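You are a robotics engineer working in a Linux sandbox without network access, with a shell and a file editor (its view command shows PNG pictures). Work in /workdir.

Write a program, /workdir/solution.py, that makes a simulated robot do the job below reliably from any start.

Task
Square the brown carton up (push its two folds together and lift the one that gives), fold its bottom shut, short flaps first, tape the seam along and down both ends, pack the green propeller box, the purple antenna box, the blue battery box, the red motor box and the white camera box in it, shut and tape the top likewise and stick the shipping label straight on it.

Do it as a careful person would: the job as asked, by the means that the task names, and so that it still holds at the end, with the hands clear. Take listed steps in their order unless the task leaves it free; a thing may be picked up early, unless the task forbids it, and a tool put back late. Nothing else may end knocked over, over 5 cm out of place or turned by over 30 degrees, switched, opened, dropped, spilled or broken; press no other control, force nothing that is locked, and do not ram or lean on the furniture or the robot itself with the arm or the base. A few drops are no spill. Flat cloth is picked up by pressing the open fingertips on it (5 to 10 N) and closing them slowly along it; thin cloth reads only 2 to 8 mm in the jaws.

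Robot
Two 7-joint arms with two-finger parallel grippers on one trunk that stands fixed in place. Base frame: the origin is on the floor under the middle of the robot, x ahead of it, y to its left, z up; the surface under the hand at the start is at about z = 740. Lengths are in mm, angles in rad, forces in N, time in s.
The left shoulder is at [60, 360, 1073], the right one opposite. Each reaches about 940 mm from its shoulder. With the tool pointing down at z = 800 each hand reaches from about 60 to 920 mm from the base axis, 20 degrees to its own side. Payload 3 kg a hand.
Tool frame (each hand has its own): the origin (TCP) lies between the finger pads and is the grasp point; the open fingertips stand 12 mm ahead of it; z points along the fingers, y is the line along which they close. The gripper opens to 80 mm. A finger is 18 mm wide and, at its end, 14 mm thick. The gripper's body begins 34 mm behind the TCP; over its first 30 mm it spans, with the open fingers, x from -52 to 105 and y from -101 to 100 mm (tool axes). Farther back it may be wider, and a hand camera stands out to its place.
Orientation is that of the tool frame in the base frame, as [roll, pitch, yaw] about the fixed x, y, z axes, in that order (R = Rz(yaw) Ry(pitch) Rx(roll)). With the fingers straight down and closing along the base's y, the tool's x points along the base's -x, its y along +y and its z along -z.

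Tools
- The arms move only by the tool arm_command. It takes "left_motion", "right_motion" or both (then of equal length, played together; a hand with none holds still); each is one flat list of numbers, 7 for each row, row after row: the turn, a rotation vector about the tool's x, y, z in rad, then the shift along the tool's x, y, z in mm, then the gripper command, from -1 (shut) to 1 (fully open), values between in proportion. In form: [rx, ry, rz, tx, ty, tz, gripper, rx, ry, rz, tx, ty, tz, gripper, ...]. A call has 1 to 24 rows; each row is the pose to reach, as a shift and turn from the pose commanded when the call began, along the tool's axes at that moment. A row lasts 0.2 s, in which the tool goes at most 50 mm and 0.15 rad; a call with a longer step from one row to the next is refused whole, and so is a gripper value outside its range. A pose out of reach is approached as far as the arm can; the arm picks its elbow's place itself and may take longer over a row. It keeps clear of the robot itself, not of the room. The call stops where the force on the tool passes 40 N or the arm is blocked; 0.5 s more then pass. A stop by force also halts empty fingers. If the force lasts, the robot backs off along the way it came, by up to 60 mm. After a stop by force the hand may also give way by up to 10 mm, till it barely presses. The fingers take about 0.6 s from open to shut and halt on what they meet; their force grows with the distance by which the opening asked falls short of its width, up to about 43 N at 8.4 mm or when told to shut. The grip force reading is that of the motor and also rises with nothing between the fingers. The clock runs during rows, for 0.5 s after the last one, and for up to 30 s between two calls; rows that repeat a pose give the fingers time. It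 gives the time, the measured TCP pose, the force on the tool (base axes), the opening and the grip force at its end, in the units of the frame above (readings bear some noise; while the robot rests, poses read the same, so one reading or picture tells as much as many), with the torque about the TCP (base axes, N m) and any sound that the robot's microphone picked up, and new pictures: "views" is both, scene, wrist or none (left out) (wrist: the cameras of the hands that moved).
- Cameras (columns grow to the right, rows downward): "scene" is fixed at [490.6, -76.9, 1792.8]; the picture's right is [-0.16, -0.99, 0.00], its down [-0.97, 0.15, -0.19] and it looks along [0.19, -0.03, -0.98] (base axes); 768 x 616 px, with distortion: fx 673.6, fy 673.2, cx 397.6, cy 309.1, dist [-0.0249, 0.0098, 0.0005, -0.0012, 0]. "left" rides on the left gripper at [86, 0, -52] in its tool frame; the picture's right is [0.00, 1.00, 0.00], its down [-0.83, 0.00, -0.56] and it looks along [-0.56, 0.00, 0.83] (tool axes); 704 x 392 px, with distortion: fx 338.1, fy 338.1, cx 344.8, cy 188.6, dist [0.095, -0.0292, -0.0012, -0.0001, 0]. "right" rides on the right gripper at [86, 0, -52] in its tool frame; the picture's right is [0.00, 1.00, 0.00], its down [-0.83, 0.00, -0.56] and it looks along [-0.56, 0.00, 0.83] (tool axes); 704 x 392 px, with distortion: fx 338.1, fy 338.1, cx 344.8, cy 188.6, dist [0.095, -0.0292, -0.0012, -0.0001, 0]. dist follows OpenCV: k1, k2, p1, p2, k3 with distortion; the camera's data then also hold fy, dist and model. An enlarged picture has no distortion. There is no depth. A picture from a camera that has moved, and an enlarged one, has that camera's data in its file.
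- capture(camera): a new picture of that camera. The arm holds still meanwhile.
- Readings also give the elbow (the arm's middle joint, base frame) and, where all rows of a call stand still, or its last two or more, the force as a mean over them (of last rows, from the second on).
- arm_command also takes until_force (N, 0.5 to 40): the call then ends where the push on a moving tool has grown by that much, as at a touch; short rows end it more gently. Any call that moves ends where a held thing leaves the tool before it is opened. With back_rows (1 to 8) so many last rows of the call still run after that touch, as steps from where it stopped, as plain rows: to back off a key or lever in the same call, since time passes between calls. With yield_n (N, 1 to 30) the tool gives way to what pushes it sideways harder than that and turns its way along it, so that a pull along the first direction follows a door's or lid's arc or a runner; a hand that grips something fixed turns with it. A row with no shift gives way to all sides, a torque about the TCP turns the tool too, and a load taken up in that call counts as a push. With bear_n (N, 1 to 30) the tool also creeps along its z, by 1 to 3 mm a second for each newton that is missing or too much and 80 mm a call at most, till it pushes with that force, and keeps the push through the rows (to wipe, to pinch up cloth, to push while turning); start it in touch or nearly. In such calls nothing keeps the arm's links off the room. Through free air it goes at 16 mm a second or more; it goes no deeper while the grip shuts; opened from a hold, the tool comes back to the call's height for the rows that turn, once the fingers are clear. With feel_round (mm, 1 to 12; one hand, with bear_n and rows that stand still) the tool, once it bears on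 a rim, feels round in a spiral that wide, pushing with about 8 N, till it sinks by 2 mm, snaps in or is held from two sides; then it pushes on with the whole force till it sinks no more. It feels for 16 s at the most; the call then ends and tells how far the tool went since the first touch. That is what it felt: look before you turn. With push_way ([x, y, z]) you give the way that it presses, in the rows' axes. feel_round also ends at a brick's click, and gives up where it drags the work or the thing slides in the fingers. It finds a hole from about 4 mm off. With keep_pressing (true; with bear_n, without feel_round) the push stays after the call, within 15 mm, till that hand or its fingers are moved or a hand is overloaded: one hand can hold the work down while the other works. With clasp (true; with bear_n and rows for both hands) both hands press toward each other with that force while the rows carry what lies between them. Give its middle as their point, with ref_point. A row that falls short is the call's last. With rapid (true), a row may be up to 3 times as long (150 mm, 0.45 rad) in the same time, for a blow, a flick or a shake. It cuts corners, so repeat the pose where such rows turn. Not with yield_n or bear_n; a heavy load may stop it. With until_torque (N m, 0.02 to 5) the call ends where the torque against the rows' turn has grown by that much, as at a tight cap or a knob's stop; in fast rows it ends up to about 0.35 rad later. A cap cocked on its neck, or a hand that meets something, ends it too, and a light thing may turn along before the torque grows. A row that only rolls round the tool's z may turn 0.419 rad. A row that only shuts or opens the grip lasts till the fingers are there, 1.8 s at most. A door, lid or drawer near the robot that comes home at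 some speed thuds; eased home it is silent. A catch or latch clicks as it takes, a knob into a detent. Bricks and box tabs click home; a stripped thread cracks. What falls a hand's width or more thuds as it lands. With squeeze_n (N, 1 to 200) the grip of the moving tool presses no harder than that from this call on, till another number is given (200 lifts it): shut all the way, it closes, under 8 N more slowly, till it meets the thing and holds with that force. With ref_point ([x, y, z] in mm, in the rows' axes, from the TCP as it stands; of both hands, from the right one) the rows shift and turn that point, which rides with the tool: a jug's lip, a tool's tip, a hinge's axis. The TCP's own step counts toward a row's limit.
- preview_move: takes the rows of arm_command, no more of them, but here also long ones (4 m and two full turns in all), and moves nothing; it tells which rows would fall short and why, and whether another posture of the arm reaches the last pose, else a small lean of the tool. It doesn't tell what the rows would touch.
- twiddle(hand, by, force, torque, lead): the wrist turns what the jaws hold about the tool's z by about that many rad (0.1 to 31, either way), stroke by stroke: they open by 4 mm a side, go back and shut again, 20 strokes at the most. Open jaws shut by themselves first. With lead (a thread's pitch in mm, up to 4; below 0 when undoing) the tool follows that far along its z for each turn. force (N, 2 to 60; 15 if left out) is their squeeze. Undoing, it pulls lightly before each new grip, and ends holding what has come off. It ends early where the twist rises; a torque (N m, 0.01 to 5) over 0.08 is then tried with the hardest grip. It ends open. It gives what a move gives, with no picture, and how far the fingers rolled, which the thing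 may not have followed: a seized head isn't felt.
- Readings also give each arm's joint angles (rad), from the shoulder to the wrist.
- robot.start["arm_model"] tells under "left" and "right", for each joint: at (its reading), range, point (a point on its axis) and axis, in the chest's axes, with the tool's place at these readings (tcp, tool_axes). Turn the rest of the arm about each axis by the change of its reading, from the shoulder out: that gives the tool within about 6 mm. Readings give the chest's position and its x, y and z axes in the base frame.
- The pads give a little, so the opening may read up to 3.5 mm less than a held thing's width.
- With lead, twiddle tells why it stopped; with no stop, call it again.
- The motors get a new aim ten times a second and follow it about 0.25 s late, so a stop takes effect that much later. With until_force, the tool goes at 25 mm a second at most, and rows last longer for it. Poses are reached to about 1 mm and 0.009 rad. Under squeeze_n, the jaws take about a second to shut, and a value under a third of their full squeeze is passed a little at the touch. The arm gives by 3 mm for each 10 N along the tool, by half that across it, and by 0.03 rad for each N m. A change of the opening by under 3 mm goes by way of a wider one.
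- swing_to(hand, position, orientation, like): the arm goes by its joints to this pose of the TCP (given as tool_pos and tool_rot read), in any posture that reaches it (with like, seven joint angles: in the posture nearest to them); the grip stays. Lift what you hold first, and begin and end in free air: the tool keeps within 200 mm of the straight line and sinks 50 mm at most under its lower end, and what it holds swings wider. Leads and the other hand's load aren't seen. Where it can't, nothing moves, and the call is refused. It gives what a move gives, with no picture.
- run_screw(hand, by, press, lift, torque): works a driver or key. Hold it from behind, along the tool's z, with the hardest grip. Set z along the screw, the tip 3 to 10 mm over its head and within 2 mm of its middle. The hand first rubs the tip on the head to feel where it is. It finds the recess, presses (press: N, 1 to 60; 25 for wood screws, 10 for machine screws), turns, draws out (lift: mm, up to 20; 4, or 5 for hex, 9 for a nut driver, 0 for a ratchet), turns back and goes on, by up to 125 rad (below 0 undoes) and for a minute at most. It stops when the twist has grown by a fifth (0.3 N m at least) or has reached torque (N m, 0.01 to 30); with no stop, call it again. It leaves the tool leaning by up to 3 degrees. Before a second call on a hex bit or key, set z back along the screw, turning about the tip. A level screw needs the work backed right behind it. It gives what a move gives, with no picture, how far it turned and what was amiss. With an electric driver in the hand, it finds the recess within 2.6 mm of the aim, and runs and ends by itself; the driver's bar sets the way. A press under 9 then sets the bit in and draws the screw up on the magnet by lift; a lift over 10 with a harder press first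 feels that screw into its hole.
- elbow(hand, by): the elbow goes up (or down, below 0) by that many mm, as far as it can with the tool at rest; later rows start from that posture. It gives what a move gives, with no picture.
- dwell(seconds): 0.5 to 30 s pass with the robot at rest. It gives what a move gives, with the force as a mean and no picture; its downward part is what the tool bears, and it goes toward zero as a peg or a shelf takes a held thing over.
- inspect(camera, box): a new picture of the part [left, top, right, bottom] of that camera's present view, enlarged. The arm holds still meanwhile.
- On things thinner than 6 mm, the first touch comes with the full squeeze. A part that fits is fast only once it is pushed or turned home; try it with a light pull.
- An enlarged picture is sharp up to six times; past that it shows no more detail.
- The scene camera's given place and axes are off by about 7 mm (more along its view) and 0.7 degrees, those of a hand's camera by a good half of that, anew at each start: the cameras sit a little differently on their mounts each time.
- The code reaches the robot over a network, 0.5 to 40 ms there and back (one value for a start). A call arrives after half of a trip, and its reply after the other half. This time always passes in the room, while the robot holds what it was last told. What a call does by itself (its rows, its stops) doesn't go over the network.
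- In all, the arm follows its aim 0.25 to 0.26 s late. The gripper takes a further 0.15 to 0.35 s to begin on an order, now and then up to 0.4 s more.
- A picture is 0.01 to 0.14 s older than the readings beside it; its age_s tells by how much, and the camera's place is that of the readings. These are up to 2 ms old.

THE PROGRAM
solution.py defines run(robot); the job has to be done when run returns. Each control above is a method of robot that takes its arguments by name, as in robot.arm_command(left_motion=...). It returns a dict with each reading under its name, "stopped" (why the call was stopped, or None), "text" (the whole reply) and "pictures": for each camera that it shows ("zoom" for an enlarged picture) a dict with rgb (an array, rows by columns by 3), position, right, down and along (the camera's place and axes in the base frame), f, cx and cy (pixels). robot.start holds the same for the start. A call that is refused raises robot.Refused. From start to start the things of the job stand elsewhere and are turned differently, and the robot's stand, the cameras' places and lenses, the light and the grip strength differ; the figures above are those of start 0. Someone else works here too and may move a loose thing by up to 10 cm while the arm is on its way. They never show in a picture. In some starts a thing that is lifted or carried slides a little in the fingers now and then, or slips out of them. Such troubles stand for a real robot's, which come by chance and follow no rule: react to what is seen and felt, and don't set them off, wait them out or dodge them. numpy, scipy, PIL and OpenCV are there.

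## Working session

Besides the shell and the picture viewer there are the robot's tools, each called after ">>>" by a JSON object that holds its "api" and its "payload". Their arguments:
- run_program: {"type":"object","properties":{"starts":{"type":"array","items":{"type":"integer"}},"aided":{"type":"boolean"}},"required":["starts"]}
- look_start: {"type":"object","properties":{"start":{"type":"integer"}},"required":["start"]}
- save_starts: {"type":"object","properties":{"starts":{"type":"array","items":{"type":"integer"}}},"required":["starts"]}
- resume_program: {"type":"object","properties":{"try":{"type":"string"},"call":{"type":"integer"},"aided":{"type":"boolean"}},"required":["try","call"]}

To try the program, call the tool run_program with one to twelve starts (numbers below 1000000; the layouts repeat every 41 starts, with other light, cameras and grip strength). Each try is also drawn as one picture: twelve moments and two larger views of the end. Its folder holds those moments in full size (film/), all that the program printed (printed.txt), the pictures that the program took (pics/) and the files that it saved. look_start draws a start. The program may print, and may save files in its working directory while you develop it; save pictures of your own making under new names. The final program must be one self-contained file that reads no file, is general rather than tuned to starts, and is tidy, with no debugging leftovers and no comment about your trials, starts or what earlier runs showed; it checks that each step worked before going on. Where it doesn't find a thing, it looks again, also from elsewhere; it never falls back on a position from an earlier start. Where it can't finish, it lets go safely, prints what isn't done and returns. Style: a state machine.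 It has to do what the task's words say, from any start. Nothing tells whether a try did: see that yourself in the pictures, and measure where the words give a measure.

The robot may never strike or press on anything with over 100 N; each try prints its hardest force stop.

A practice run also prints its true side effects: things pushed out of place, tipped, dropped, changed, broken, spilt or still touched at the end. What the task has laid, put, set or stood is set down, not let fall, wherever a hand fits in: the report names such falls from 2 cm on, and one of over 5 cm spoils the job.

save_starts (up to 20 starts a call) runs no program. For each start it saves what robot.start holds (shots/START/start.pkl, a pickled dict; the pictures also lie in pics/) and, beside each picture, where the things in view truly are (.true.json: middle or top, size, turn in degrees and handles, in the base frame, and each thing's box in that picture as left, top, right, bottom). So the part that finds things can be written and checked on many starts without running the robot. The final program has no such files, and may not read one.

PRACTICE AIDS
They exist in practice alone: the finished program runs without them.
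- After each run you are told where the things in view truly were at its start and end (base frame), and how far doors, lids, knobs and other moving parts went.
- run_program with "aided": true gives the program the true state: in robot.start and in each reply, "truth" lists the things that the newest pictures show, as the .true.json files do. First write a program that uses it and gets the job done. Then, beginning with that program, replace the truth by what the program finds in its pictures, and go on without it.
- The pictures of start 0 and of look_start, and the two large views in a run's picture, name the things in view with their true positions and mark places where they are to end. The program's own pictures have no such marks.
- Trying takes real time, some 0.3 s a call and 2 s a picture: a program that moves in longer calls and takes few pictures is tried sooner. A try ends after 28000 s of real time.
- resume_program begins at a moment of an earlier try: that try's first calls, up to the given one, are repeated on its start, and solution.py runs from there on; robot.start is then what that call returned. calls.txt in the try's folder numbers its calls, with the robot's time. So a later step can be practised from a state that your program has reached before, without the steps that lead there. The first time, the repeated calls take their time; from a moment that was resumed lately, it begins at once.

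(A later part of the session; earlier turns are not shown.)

```bash
cd /workdir; ls; ls dev src; cat dev/base0.py
```

```text
dev
pics
runs
shots
solution.py
src
start0
dev:
base0.py
cam.py
data.py
e1.py
e10.py
e11.py
e12.py
e13.py
e14.py
e15.py
e16.py
e17.py
e18.py
e19.py
e2.py
e20.py
e21.py
e22.py
e23.py
e24.py
e25.py
e3.py
e4.py
e5.py
e6.py
e7.py
e8.py
e9.py
k1.py
k2.py
k3.py
k4.py
k5.py
k6.py
k7.py
k8.py
kin.py
m0.png
m1.png
m2.png
m3.png
m4.png
mk.py
mont.py
pr.sh
tab.py
v.png
v2.png

src:
import numpy as np, cv2, json, pickle, os, sys, time
from scipy.spatial.transform import Rotation as Rot, Slerp
np.set_printoptions(precision=2, suppress=True, linewidth=200)
def unit(v):
    v=np.asarray(v,float); return v/np.linalg.norm(v)
def frame(z,x):
    z=unit(z); x=np.asarray(x,float); x=unit(x-z*(x@z)); return np.column_stack([x,np.cross(z,x),z])
def rot(axis,deg): return Rot.from_rotvec(unit(axis)*np.radians(deg)).as_matrix()
DOWN=np.diag([-1.,1,-1])
Z=np.array([0,0,1.]);X=np.array([1.,0,0]);Y=np.array([0,1.,0])
class Arms:
    def __init__(s,robot):
        s.r=robot; s.last=robot.start; s.grip={h:np.clip(robot.start[h+'_opening']/40-1,-1,1) for h in('left','right')}
        s.cmd={h:s.pose(h) for h in('left','right')}
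    def pose(s,h):
        return np.array(s.last[h+'_tool_pos'],float),Rot.from_euler('xyz',s.last[h+'_tool_rot']).as_matrix()
    def force(s,h): return np.array(s.last[h+'_contact_force'])
    def path(s,h,pts,step=40,turn=.13):
        p,R=s.cmd[h]; g=s.grip[h]; out=[]
        for w in pts:
            q=p if w[0] is None else np.array(w[0],float); Q=R if w[1] is None else w[1]
            g2=g if len(w)<3 or w[2] is None else w[2]/40-1
            rv=Rot.from_matrix(R.T@Q).as_rotvec()
            n=max(1,int(np.ceil(max(np.linalg.norm(q-p)/step,np.linalg.norm(rv)/turn))))
            for i in range(1,n+1): out.append((p+(q-p)*i/n,R@Rot.from_rotvec(rv*i/n).as_matrix(),g2))
            p,R,g=q,Q,g2
        return out
    def play(s,rows,views='none',**kw):
        n=max(len(v) for v in rows.values())
        rows={h:v+[v[-1]]*(n-len(v)) for h,v in rows.items()}
        for a in range(0,n,24):
            args={}
            for h,v in rows.items():
                p,R=s.cmd[h]; m=[]
                for q,Q,g in v[a:a+24]:
                    m+=list(Rot.from_matrix(R.T@Q).as_rotvec())+list(R.T@(q-p))+[g]
                args[h+'_motion']=[float(x) for x in m]
            if a+24>=n and views!='none': args['views']=views
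            s.last=s.r.arm_command(**args,**kw)
            for h,v in rows.items():
                q,Q,g=v[a:a+24][-1]; s.grip[h]=g
                s.cmd[h]=(q,Q)
                e=np.linalg.norm(s.pose(h)[0]-q)
                if e>12 and not s.last['stopped']: print('SHORT',h,round(e),np.array(s.last[h+'_joint angles']),s.last['text'][:200].replace('\n',' '))
                if s.last['stopped'] or 'bear_n' in kw or 'yield_n' in kw: s.cmd[h]=s.pose(h)
            if s.last['stopped']: print('STOP',s.last['stopped'][:75]); break
        return s.last
    def go(s,h,*pts,step=40,turn=.13,keep=False,**kw):
        if not keep: s.cmd[h]=s.pose(h)
        return s.play({h:s.path(h,pts,step,turn)},**kw)
    def both(s,l,r,step=40,turn=.13,keep=False,**kw):
        if not keep: s.cmd={h:s.pose(h) for h in s.cmd}
        return s.play({'left':s.path('left',l,step,turn),'right':s.path('right',r,step,turn)},**kw)
    def swing(s,h,p,R,like=None):
        kw={} if like is None else {'like':[float(x) for x in like]}
        s.last=s.r.swing_to(hand=h,position=[float(x) for x in p],orientation=[float(x) for x in Rot.from_matrix(R).as_euler('xyz')],**kw)
        s.cmd[h]=s.pose(h)
    def show(s,tag=''):
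        for h in('left','right'):
            print(tag,h,np.array(s.last[h+'_tool_pos']),'err',s.pose(h)[0]-s.cmd[h][0],'F',s.force(h),'op',s.last[h+'_opening'],'q',np.array(s.last[h+'_joint angles']))
    def look(s,h,eye,target,upv):
        # camera at eye, looking at target
        al=unit(np.array(target,float)-eye); dn=np.array(upv,float); dn=unit(dn-al*(dn@al)); rt=np.cross(dn,al)
        C=np.column_stack([rt,dn,al]); Ct=np.column_stack([[0,1,0],unit([-.827,0,-.562]),unit([-.562,0,.827])])
        R=C@Ct.T; return np.array(eye,float)-R@np.array([86,0,-52.]),R
def things(rep):
    t=rep.get('truth'); 
    return t
def T(rep):
    return {t['name'].replace('brown carton','c'):t for t in rep.get('truth') or []}
def snap(robot,cam='scene',tag='',keys=()):
    r=robot.capture(camera=cam); t=T(r); s=''
    import hashlib; open('truth.jsonl','a').write(json.dumps([hashlib.md5(r['pictures'][cam]['rgb'].tobytes()).hexdigest(),r.get('truth')])+'\n')
    for n,v in t.items():
        if 'now' in v: s+=' %s=%g'%(''.join(w[0] for w in n.split()[1:]),v['now'])
        elif n=='c' or 'tape' in n and 'gun' not in n or 'gun' in n and 'gun' in keys or 'label' in n and 'label' in keys: s+=' [%s %s y%g t%s]'%(n,v.get('centre'),v.get('yaw'),v.get('tilt'))
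    print('SNAP',tag,s); return t
def tip(p,R,x=0,y=0,z=12):
    return np.array(p,float)-R@np.array([x,y,z],float),R
def Fs(A,tag="",hs=("left","right")):
    print(tag,'t=%.1f'%A.last['time'],' '.join('%s %s F%s T%s o%.1f'%(h[0].upper(),np.array(A.last[h+'_tool_pos']),A.force(h),np.array(A.last[h+'_torque']),A.last[h+'_opening']) for h in hs),A.last.get('sound',''))
RR=rot(Z,90)@DOWN; RL=rot(Z,-90)@DOWN
SG={'left':1,'right':-1}
def side(h,a,psi=0):
    return rot(Y,psi)@rot(X,-SG[h]*a)@(RR if h=='left' else RL)
def carry(A,c0,az0,c1,az1,half,psi0=0,psi1=0,lift=15,a=68):
    def P(h,c,gap,psi,az,op=60):
        W=rot(Z,az-90)
        return tip(c+W@Y*SG[h]*(half+gap),W@side(h,a,psi),9)+(op,)
    def to(seq,**kw): A.both([P('left',*q) for q in seq],[P('right',*q) for q in seq],**kw)
    to([(c0+[0,0,150],50,psi0,az0),(c0,30,psi0,az0)])
    to([(c0,20,psi0,az0)])
    to([(c0,-4,psi0,az0)],step=6,keep=True); Fs(A,'clasp')
    up=np.array([0,0,lift])
    to([(c0+up+(c1-c0)*t,-4,psi0+(psi1-psi0)*t,az0+(az1-az0)*t) for t in np.linspace(0,1,14)]+[(c1+[0,0,8],-4,psi1,az1)],keep=True)
    to([(c1,-4,psi1,az1)],keep=True,step=4); Fs(A,'down')
    to([(c1,20,psi1,az1),(c1+[0,0,150],60,psi1,az1)],keep=True,step=20)
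def gunpose(roller,d,m,grip=-50):
    m=np.radians(m); xg=-Z*np.cos(m)+d*np.sin(m); yg=-Z*np.sin(m)-d*np.cos(m); G=np.column_stack([xg,yg,np.cross(xg,yg)])
    return roller+G@[grip-142,-17.6+51,0], G@DOWN
def tapes(t):
    for n,v in t.items():
        if 'tape' in n: print('   ',{k:w for k,w in v.items() if k!='box'})
def ccentre(t):
    v=t['c inside']; return np.array([v['top'][0],v['top'][1],0.]),v['yaw']
def yawop(A,c0,c1,top,reach=76.8,lift=6):
    def P(c,a,z,op): W=rot(Z,a); return c+W@[-reach,0,0]+Z*z,W@RR,op
    z=top-13
    A.go('left',P(c0,0,z+80,50)); A.go('left',P(c0,0,z+35,50)); A.go('left',P(c0,0,z,50),step=15)
    A.go('left',*[P(c0,0,z,0)]*4,keep=True); Fs(A,'grip')
    A.go('left',*[P(c0+(c1-c0)*t,-90*t,z+lift,0) for t in np.linspace(0,1,19)],P(c1,-90,z,0),keep=True); Fs(A,'set'); snap(A.r)
    A.go('left',*[P(c1,-90,z,40)]*4,P(c1,-90,z+80,40),keep=True)
def longs(A,c,W,hz):
    def P(h,th,r,off=0,up=0,a=65):
        s=SG[h]; t=np.radians(th)
        d=np.array([0,-s*np.sin(t),np.cos(t)]); n=np.array([0,s*np.cos(t),np.sin(t)])
        return tip(c+Z*(hz+up)+W@(Y*s*76.8+d*r+n*(1.8+off)),W@side(h,a),-9)+(6,)
    def to(seq,**kw):
        A.both([P('left',*q) for q in seq],[P('right',*q) for q in seq],**kw); Fs(A,str(seq[-1])); t=snap(A.r); return t
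    to([(0,45,70,90),(0,45,30)])
    to([(0,45,15)])
    to([(t,45) for t in range(0,91,10)],keep=True,step=15)
    to([(70,45),(45,45),(30,45,15),(0,45,60,60)],keep=True)
def getgun(A,gc,yaw):
    G=rot(Z,yaw); g=np.array([*gc,769.])+G@[-50,-17.6,0]
    A.swing('right',g+[0,0,200],G@DOWN,like=[-.1,.2,0,2.2,0,.8,0])
    A.go('right',(g+[0,0,60],G@DOWN,60)); A.go('right',(g+[0,0,15],G@DOWN,60)); A.go('right',(g,G@DOWN,60))
    A.go('right',*[(g,G@DOWN,0)]*5,keep=True)
    A.go('right',(g+[0,0,280],G@DOWN),keep=True,step=30)

def centre(t):
    v=t['c']; W=rot(Z,v['yaw']); c=np.array(v['centre'],float); up=c[2]<830; c[2]=0
    c+=W@np.array([3.2,-76.8 if up else -76.8,0]) if up else W@np.array([3.2,-76.8,0])
    return c,rot(Z,(v['yaw']+90)%180-90)
def tape(A,c,W,top,held=False):
    d=-W@X; c=np.array([c[0],c[1],top]); L=108.6
    def H(z,op=80,s=80): return tip(c+d*s+Z*z,W@DOWN)+(op,)
    st={'f0':np.array([0,0,-4.4])}
    def G(*seq,**kw):
        A.go('right',*[gunpose(c+d*a+Z*b,d,m) for a,b,m in seq+(seq[-1],)*3],**kw)
        p,R=A.pose('right'); r=p+R@[-192,-33.4,0]-c; F=A.force('right')-st['f0']
        print(np.round(seq[-1],1),'roller %.1f %.1f N %.1f up %.1f o %.1f'%(r@d,r[2],F@d,F[2],A.last['right_opening']),A.last.get('sound') or '')
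        return F@d,F[2]
    if not held:
        G((-150,90,5))
        A.go('left',H(110));A.go('left',H(65)); A.go('left',H(8),H(-9),keep=True,step=8); Fs(A,'hold',['left']); snap(A.r)
    G((-140,30,2),(-136,-58,2)); G((-128,-58,2)); st['f0']=A.force('right')
    a=-128
    while a<-104:
        a+=3
        if G((a,-58,2),keep=True)[0]<-3: break
    G((a,-12,2),keep=True,step=6)
    ds=a+L+5; b=9
    G((a,0,2),(a+3,8,2),(-L+ds+7,b,2),keep=True,step=5)
    def bear(s,m,b,want,k):
        for i in range(5):
            f=G((s+ds,b,m),keep=True,step=12,turn=.06)[1]
            b-=np.clip((want-f)/k,-2.5,2.5)
            if f>want*.55: break
        return b
    for s in (-101,-70,-38,-5): b=bear(s,2,b,9,2.5)
    p,R=A.pose('left'); A.go('left',(p+[0,0,30],R),step=10)
    def H2(z,out=0): return tip(c+W@[10,55+out,z],W@side('left',65),-9)+(50,)
    A.go('left',(p+W@[-20,120,60],R),H2(50,60),H2(20)); A.go('left',H2(10)); A.go('left',H2(-10),keep=True,step=5); Fs(A,'hold2',['left'])
    for s,m in ((25,-14),(50,-28),(76,-40),(102,-50)): b=bear(s,m,b,np.interp(m,[-50,0],[6,9]),2)
    G((L+ds+6,b+1,-50),(L+ds+18,b,-50),(L+ds+18,b-24,-50),keep=True,step=4)
    e=14
    while e>0:
        e-=2
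        if G((L+ds+e,b-24,-50),keep=True,step=4)[0]>2.5: break
    for z in (-38,-52,-66):
        n,u=G((L+ds+e,b+z,-50),keep=True,step=6); e-=np.clip((4-n)/1.2,-2,2)
    for m in (-43,-36,-29): G((L+ds+e+2,b-66,m),keep=True,turn=.04)
    G((L+ds+35,b-66,-29),keep=True,step=6)
    A.go('left',H2(20),H2(80,60),keep=True); A.r.capture(camera='left')
    A.go('left',A.look('left',c+[-120,230,40],c+[-120,0,-20],-Z)); A.r.capture(camera='left')
    A.go('left',H2(120,160))
    G((L+45,-20,-26),(L+45,90,-10),keep=True)
def putgun(A,gc,yaw):
    G=rot(Z,yaw); g=np.array([*gc,769.])+G@[-50,-17.6,0]
    A.go('right',(g+[-60,60,340],None),(g+[0,0,280],G@DOWN),(g+[0,0,30],G@DOWN)); A.go('right',(g+[0,0,10],G@DOWN)); Fs(A,'gun',['right'])
    A.go('right',(g-[0,0,5],G@DOWN),keep=True,step=2,until_force=5); Fs(A,'gun down',['right'])
    A.go('right',*[(None,None,60)]*4,(g+[0,0,200],G@DOWN,60))
def flippose(h,c,gap,W,psi,op=60):
    a=np.interp(abs(psi),[0,180],[68,122])
    return tip(c+W@Y*SG[h]*(78.6+gap+9*abs(np.cos(np.radians(a)))),W@side(h,a,psi))+(op,)
def flip(A,c0,W0,c1,W1,sg):
    c0=np.array([c0[0],c0[1],851.]); c1=np.array([c1[0],c1[1],808.])
    def to(seq,**kw): A.both([flippose('left',*q) for q in seq],[flippose('right',*q) for q in seq],**kw)
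    for h in ('left','right'): A.swing(h,*flippose(h,c0+Z*150,70,W0,sg*180)[:2],like=LIKE[h])
    to([(c0+Z*60,40,W0,sg*180),(c0,30,W0,sg*180)]); to([(c0,18,W0,sg*180)]); A.show()
    to([(c0,-4,W0,sg*180)],step=6,keep=True); Fs(A,'clasp')
    sl=Slerp([0,1],Rot.from_matrix([W0,W1])); u0=np.r_[c0[:2],925]; u1=np.r_[c1[:2],925]
    to([(u0,-4,W0,sg*180)]+[(u0+(u1-u0)*t,-4,sl(t).as_matrix(),sg*180*(1-t)) for t in np.linspace(0,1,12)[1:]],keep=True,step=25); Fs(A,'air'); snap(A.r)
    to([(c1+Z*10,-4,W1,0)],keep=True,step=25); to([(c1,-4,W1,0)],keep=True,step=4); Fs(A,'down')
    to([(c1,20,W1,0),(c1+Z*200,50,W1,0)],keep=True,step=20)
def flappose(h,c,W,hz,th,r,a,inner,off=0,op=6):
    s=SG[h]; t=np.radians(th); e=np.array([0,s*np.sin(t),np.cos(t)]); n=np.array([0,s*np.cos(t),-np.sin(t)])*(-1 if inner else 1)
    R=side(h,a)
    return tip(np.array([c[0],c[1],hz])+W@(Y*s*76.8+e*r+n*(1.8+9*abs(R[:,0]@n)+off)),W@R)+(op,)
def openlongs(A,c,W,far=150):
    def to(seq,**kw):
        A.both([flappose('left',c,W,844,*q) for q in seq],[flappose('right',c,W,844,*q) for q in seq],**kw); Fs(A,str(seq[-1][:2])); return snap(A.r)
    to([(0,150,45,1,20,40),(0,100,45,1,20,40)]); to([(0,68,45,1,20,40)])
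    to([(t,np.interp(t,[0,45,90],[68,62,54]),45,1,0,40) for t in range(0,91,10)],keep=True,step=15)
    to([(t,54,45,1,0,40) for t in range(100,far+1,10)],keep=True,step=15)
    to([(t,54,45,1,0,40) for t in range(far,50,-15)]+[(40,150,45,1,0,40)],keep=True)
LIKE={'left':[.21,.6,.51,1.83,1.64,.43,-2.43],'right':[-.17,.5,.03,1.98,1.01,1.25,-2.53]}
BOX={'green':(36,104,24),'purple':(28,88,26),'blue':(38,72,32),'red':(44,44,34),'white':(40,40,32)}
def packone(A,name,xy,yaw,c,W,px,py,e,beta):
    w,l,h=BOX[name]
    n=4 if w==l else 2
    az=min(((yaw+90+k*360/n+180)%360-180 for k in range(n)),key=abs)
    B=rot(Z,az); R=B@rot(Y,beta)@DOWN
    g=np.array([*xy,740+h])+B@[e,0,0]-Z*0
    g=g-Z*(11 if beta==0 else 12)-R[:,2]*12
    A.go('left',(np.r_[g[:2],1000],R,w+30),(g-R[:,2]*45,R,w+30)); A.go('left',(g-R[:,2]*20,R)); A.go('left',(g,R),step=10)
    A.go('left',*[(g,R,0)]*4,keep=True,squeeze_n=25)
    up=c+W@[px,py,1000]
    A.go('left',(np.r_[g[:2],1000],R),(up,W@DOWN),keep=True); A.go('left',(up,W@DOWN),(up,None),(up,None),(up,None)); Fs(A,name,['left'])
    A.go('left',(c+W@[px,py,900],W@DOWN),(c+W@[px,py,850],W@DOWN),step=25)
    A.go('left',(c+W@[px,py,811],W@DOWN),keep=True,step=5,until_force=5); Fs(A,'low',['left']); t=T(A.r.capture(camera='left')); print('   ',[(v['centre'],v.get('tilt')) for k,v in t.items() if name in k])
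    A.go('left',*[(None,None,w+8)]*4); p,R=A.pose('left'); A.go('left',(p+Z*150,R),step=25); print(A.last.get('sound'))
    t=snap(A.r,'left'); print('   ',[(k[:4],v['centre'],v.get('tilt')) for k,v in t.items() if ' box' in k])
def topshorts(A,c,W,hz=840,a=22):
    def P(h,i,z,roll=15):
        s=-SG[h]; R=rot(Y,roll*s)@side(h,a); y=40*np.sign(R[0,1])*-s
        return tip(np.r_[c[:2],hz]+W@np.array([s*(106.8-i),0,z]),W@R,-9,y)+(80,)
    def to(seq,**kw):
        A.both([P('left',*q) for q in seq],[P('right',*q) for q in seq],**kw); Fs(A,str(seq[-1])); return snap(A.r)
    to([(-60,140),(-35,45)]); A.show()
    to([(-25,45),(0,42),(20,32),(29,15),(29,0)],keep=True,step=12)
    to([(29,-12),(22,-26,10)],keep=True,step=8)
    to([(14,-27,6),(7,-27,3)],keep=True,step=5)
    to([(20,-25,10),(29,-10),(29,20),(20,100),(-60,140)],keep=True,step=15)
def raiselongs(A,c,W,hz=844):
    def to(seq,**kw):
        A.both([flappose('left',c,W,hz,*q) for q in seq],[flappose('right',c,W,hz,*q) for q in seq],**kw); Fs(A,str(seq[-1][:2])); return snap(A.r)
    to([(50,170,65,0),(100,105,65,0)]); to([(108,60,65,0)],step=15)
    to([(t,58,65,0) for t in range(100,39,-10)],keep=True,step=15)
    to([(t,np.interp(t,[-50,40],[45,58]),65,0) for t in range(30,-91,-10)],keep=True,step=15)
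    to([(-70,45,65,0),(-45,45,65,0),(-20,45,65,0),(20,60,65,0),(45,130,65,0)],keep=True)

def shift(A,c0,W0,c1,W1):
    c0=np.r_[c0[:2],808.]; c1=np.r_[c1[:2],808.]
    def to(seq,**kw): A.both([flippose('left',*q) for q in seq],[flippose('right',*q) for q in seq],**kw)
    to([(c0+Z*60,45,W0,0),(c0,30,W0,0)]); to([(c0,18,W0,0)])
    to([(c0,-5,W0,0)],step=6,keep=True); Fs(A,'clasp')
    to([(c0+Z*8,-5,W0,0),(c1+Z*8,-5,W1,0)],keep=True,step=25); Fs(A,'air'); to([(c1,-5,W1,0)],keep=True,step=4); Fs(A,'down')
    to([(c1,20,W1,0),(c1+Z*200,50,W1,0)],keep=True,step=20)

def shift(A,c0,W0,c1,W1):
    c0=np.r_[c0[:2],808.]; c1=np.r_[c1[:2],808.]
    def to(seq,**kw): A.both([flippose('left',*q) for q in seq],[flippose('right',*q) for q in seq],**kw)
    to([(c0+Z*60,45,W0,0),(c0,30,W0,0)]); to([(c0,18,W0,0)])
    to([(c0,-5,W0,0)],step=6,keep=True); Fs(A,'clasp')
    to([(c0+Z*8,-5,W0,0),(c1+Z*8,-5,W1,0)],keep=True,step=25); Fs(A,'air'); to([(c1,-5,W1,0)],keep=True,step=4); Fs(A,'down')
    to([(c1,20,W1,0),(c1+Z*200,50,W1,0)],keep=True,step=20)
def hand(az,beta=0): return rot(Z,az)@rot(Y,beta)@DOWN
def azof(R): return np.degrees(np.arctan2(R[1,1],R[0,1]))-90
def turnto(A,p,az,beta=0,op=None):
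    a0=(azof(A.pose('left')[1])+260)%360-260; p0=A.pose('left')[0]
    A.go('left',*[(p0+(np.array(p)-p0)*t,hand(a0+(az-a0)*t,beta*t),op) for t in (.25,.5,.75,1)],step=48,turn=.145)
def stage(A,name,xy,az,xy1,az1):
    w,l,h=BOX[name]; z=740+h-4
    turnto(A,[*xy,940],az,0,w+30); snap(A.r,'left'); A.go('left',([*xy,z+40],hand(az))); A.go('left',([*xy,z],hand(az)),step=20); A.go('left',*[(None,None,0)]*4,keep=True,squeeze_n=20)
    A.go('left',([*xy,850],hand(az))); turnto(A,[*xy1,850],az1); A.go('left',([*xy1,z+12],hand(az1))); A.go('left',([*xy1,z+1],hand(az1)),step=6)
    A.go('left',*[(None,None,w+20)]*4,([*xy1,900],None))
def pack2(A,name,xy,az,px,py,paz,beta,over=13,e=0):
    w,l,h=BOX[name]; B=rot(Z,az); R=hand(az,beta)
    if beta: g=np.array([*xy,740+h])+B@[l/2,0,0]-R@[-4,0,12-over]
    else: g=np.array([*xy,740+h+12-over])+B@[e,0,0]
    turnto(A,np.r_[(g-R[:,2]*120)[:2],960],az,beta,w+24); snap(A.r,'left')
    A.go('left',(g-R[:,2]*70,R)); snap(A.r,'left');  A.go('left',(g-R[:,2]*25,R)); A.go('left',(g,R),step=10)
    A.go('left',*[(g,R,0)]*5,keep=True,squeeze_n=25); snap(A.r,'left')
    A.go('left',(np.r_[g[:2],1000],R),keep=True); c,W=centre(snap(A.r)); a=azof(W@DOWN)+paz; R=hand(a)
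    turnto(A,c+W@[px,py,1000],a); snap(A.r,'left'); Fs(A,name,['left'])
    A.go('left',(c+W@[px,py,930],R),step=25); snap(A.r,'left'); A.go('left',(c+W@[px,py,850],R),step=25)
    A.go('left',(c+W@[px,py,812],R),keep=True,step=5,until_force=4); Fs(A,'low',['left']); t=T(A.r.capture(camera='left')); print('   ',[(v['centre'],v.get('tilt')) for k,v in t.items() if name in k])
    A.go('left',*[(None,None,w+5)]*4); p,R=A.pose('left'); A.go('left',(p+Z*170,R),step=25); print(A.last.get('sound'))
    t=snap(A.r,'left'); print('   ',[(k[:4],(W.T@(v['centre']-c)).round().tolist(),v.get('tilt')) for k,v in t.items() if name in k])
```

```bash
cd /workdir; cat dev/data.py dev/cam.py dev/kin.py dev/mk.py dev/pr.sh; ls runs | tail -30
```

```text
import pickle,json,glob,numpy as np
def surveys():
    for s in range(12):
        d=pickle.load(open(f'/workdir/runs/045_start{s}/survey.pkl','rb')); t={}
        for k,(c,tt) in d.items():
            for x in tt or []: t[x['name']]=x
        t.update(truth(s))
        yield s,{k:v[0] for k,v in d.items()},t
def truth(s):
    t={}
    for f in glob.glob(f'/workdir/shots/{s}/pics/*.true.json'):
        for x in json.load(open(f))['things']: t[x['name']]=x
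    return t
def shots():
    for s in range(41):
        yield s,pickle.load(open(f'/workdir/shots/{s}/start.pkl','rb'))['pictures'],truth(s)
import numpy as np, cv2, json
def load(f):
    c=json.load(open(f.replace('.png','.json'))); c={k:(np.array(v) if isinstance(v,list) else v) for k,v in c.items()}
    c['rgb']=cv2.imread(f)[...,::-1].copy(); return c
def proj(c,P):
    P=np.asarray(P,float)-c['position']; z=P@c['along']; x=P@c['right']/z; y=P@c['down']/z
    if 'dist' in c:
        k1,k2,p1,p2,k3=c['dist']; r=x*x+y*y; g=1+k1*r+k2*r*r+k3*r**3
        x,y=x*g+2*p1*x*y+p2*(r+2*x*x),y*g+p1*(r+2*y*y)+2*p2*x*y
    return np.stack([c['cx']+c['f']*x,c['cy']+c.get('fy',c['f'])*y],-1)
def ortho(c,o,a,b,ra,rb,s=3,grid=10):
    A,B=np.meshgrid(np.arange(ra[0],ra[1],1/s),np.arange(rb[1],rb[0],-1/s))
    uv=proj(c,np.array(o,float)+A[...,None]*np.array(a)+B[...,None]*np.array(b)).astype(np.float32)
    im=cv2.remap(c['rgb'],uv[...,0],uv[...,1],cv2.INTER_CUBIC)[...,::-1].copy()
    if grid:
        for x in range(int(np.ceil(ra[0]/grid))*grid,ra[1],grid):
            for y in range(int(np.ceil(rb[0]/grid))*grid,rb[1],grid):
                cv2.circle(im,(int((x-ra[0])*s),int((rb[1]-y)*s)),2 if x%50==0 and y%50==0 else 1,(255,255,0),-1)
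            if x%(2*grid)==0: cv2.putText(im,str(x),(int((x-ra[0])*s)-10,14),0,.4,(0,255,255),1)
        for y in range(int(np.ceil(rb[0]/grid))*grid,rb[1],grid):
            if y%(2*grid)==0: cv2.putText(im,str(y),(2,int((rb[1]-y)*s)+4),0,.4,(0,255,255),1)
    return im
import numpy as np,pickle
exec(open('/workdir/dev/base0.py').read())
M=pickle.load(open('/workdir/shots/0/start.pkl','rb'))['arm_model']
def rod(a,t):
    K=np.array([[0,-a[2],a[1]],[a[2],0,-a[0]],[-a[1],a[0],0]]); return np.eye(3)+np.sin(t)*K+(1-np.cos(t))*K@K
class K:
    def __init__(s,h):
        m=M[h]; s.at=np.array(m['at']); s.rng=np.array(m['range']); s.pt=np.array(m['point'])+[0,0,1073]; s.ax=np.array([unit(a) for a in m['axis']]); s.tcp=np.array(m['tcp'])+[0,0,1073]; s.R=np.array(m['tool_axes']).T
        s.mid=s.rng.mean(1); s.half=np.diff(s.rng)[:,0]/2
    def fk(s,q):
        R=np.eye(3);t=np.zeros(3);P=[];A=[]
        for i in range(7):
            P.append(R@s.pt[i]+t);A.append(R@s.ax[i]); r=rod(s.ax[i],q[i]-s.at[i]); t=t+R@(s.pt[i]-r@s.pt[i]); R=R@r
        return R@s.tcp+t,R@s.R,np.array(P),np.array(A)
    def ik(s,p,R,q,n=40,null=.05):
        q=np.array(q,float)
        for k in range(n):
            t,Q,P,A=s.fk(q); e=np.r_[(p-t)/300,Rot.from_matrix(R@Q.T).as_rotvec()]
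            J=np.vstack([np.cross(A,t-P).T/300,A.T]); Ji=J.T@np.linalg.inv(J@J.T+1e-3*np.eye(6))
            u=(q-s.mid)/s.half; g=-null*(u**7*3+u*.1)
            d=Ji@e+(np.eye(7)-Ji@J)@g*(k<n-3); d*=min(1,.3/np.abs(d).max())
            q=np.clip(q+d,s.rng[:,0],s.rng[:,1])
        t,Q,P,A=s.fk(q); return q,np.linalg.norm(p-t)+100*np.linalg.norm(Rot.from_matrix(R@Q.T).as_rotvec())
    def margin(s,q): return np.minimum(q-s.rng[:,0],s.rng[:,1]-q).min()
    def plan(s,poses,tries=25,top=3,seed=0):
        rg=np.random.default_rng(seed); res=[]
        for k in range(tries):
            q=s.at if k==0 else s.mid+s.half*rg.uniform(-.7,.7,7)
            q,e=s.ik(*poses[0][:2],q,60)
            if e>1: continue
            Qs=[q]
            for w in poses[1:]:
                q,e=s.ik(*w[:2],q,10,.03)
                if e>3: break
                Qs.append(q)
            else:
                el=min(s.fk(q)[2][3][2] for q in Qs)
                if el>950: res.append((min(s.margin(q) for q in Qs),el,min(s.fk(q)[2][4][2] for q in Qs),Qs))
        res.sort(key=lambda r:-r[0]); out=[]
        for r in res:
            if all(np.abs(r[3][0]-o[3][0]).max()>.6 for o in out): out.append(r)
        for r in out[:top]: print('  margin %.2f elbowz %d wristz %d'%r[:3],r[3][0],'->',r[3][len(r[3])//2],'->',r[3][-1])
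        if not out: print('  none')
        return out
KK={h:K(h) for h in('left','right')}
import sys,cv2,numpy as np
# usage: mk.py out cols scale files...
out,cols,sc=sys.argv[1],int(sys.argv[2]),float(sys.argv[3])
ims=[cv2.imread(f) for f in sys.argv[4:]]
H=max(i.shape[0] for i in ims);W=max(i.shape[1] for i in ims)
ims2=[]
for i,f in zip(ims,sys.argv[4:]):
    j=np.zeros((H,W,3),np.uint8);j[:i.shape[0],:i.shape[1]]=i
    cv2.putText(j,f.split('/')[-1][:-4],(5,22),0,.7,(0,255,255),2);ims2.append(j)
while len(ims2)%cols: ims2.append(np.zeros((H,W,3),np.uint8))
m=np.vstack([np.hstack(ims2[k:k+cols]) for k in range(0,len(ims2),cols)])
cv2.imwrite(out,cv2.resize(m,None,fx=sc,fy=sc,interpolation=cv2.INTER_AREA))
#!/bin/bash
# compact view of a dev run's printout
sed -E -e 's/ (.bf|.w)=[-0-9.]+//g' -e 's/T\[[^]]*\]//g' -e 's/ +/ /g' $(ls -d runs/$1*)/printed.txt | cut -c1-${2:-150}
027_start21
028_start21
029_start21
030_start21
031_start21
032_start21
033_start21
034_start21
035_start21
036_start21
037_start21
038_start21
039_start21
040_start21
041_start21
042_start21
043_start21
044_start21
045_start0
045_start1
045_start10
045_start11
045_start2
045_start3
045_start4
045_start5
045_start6
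045_start7
045_start8
045_start9
```

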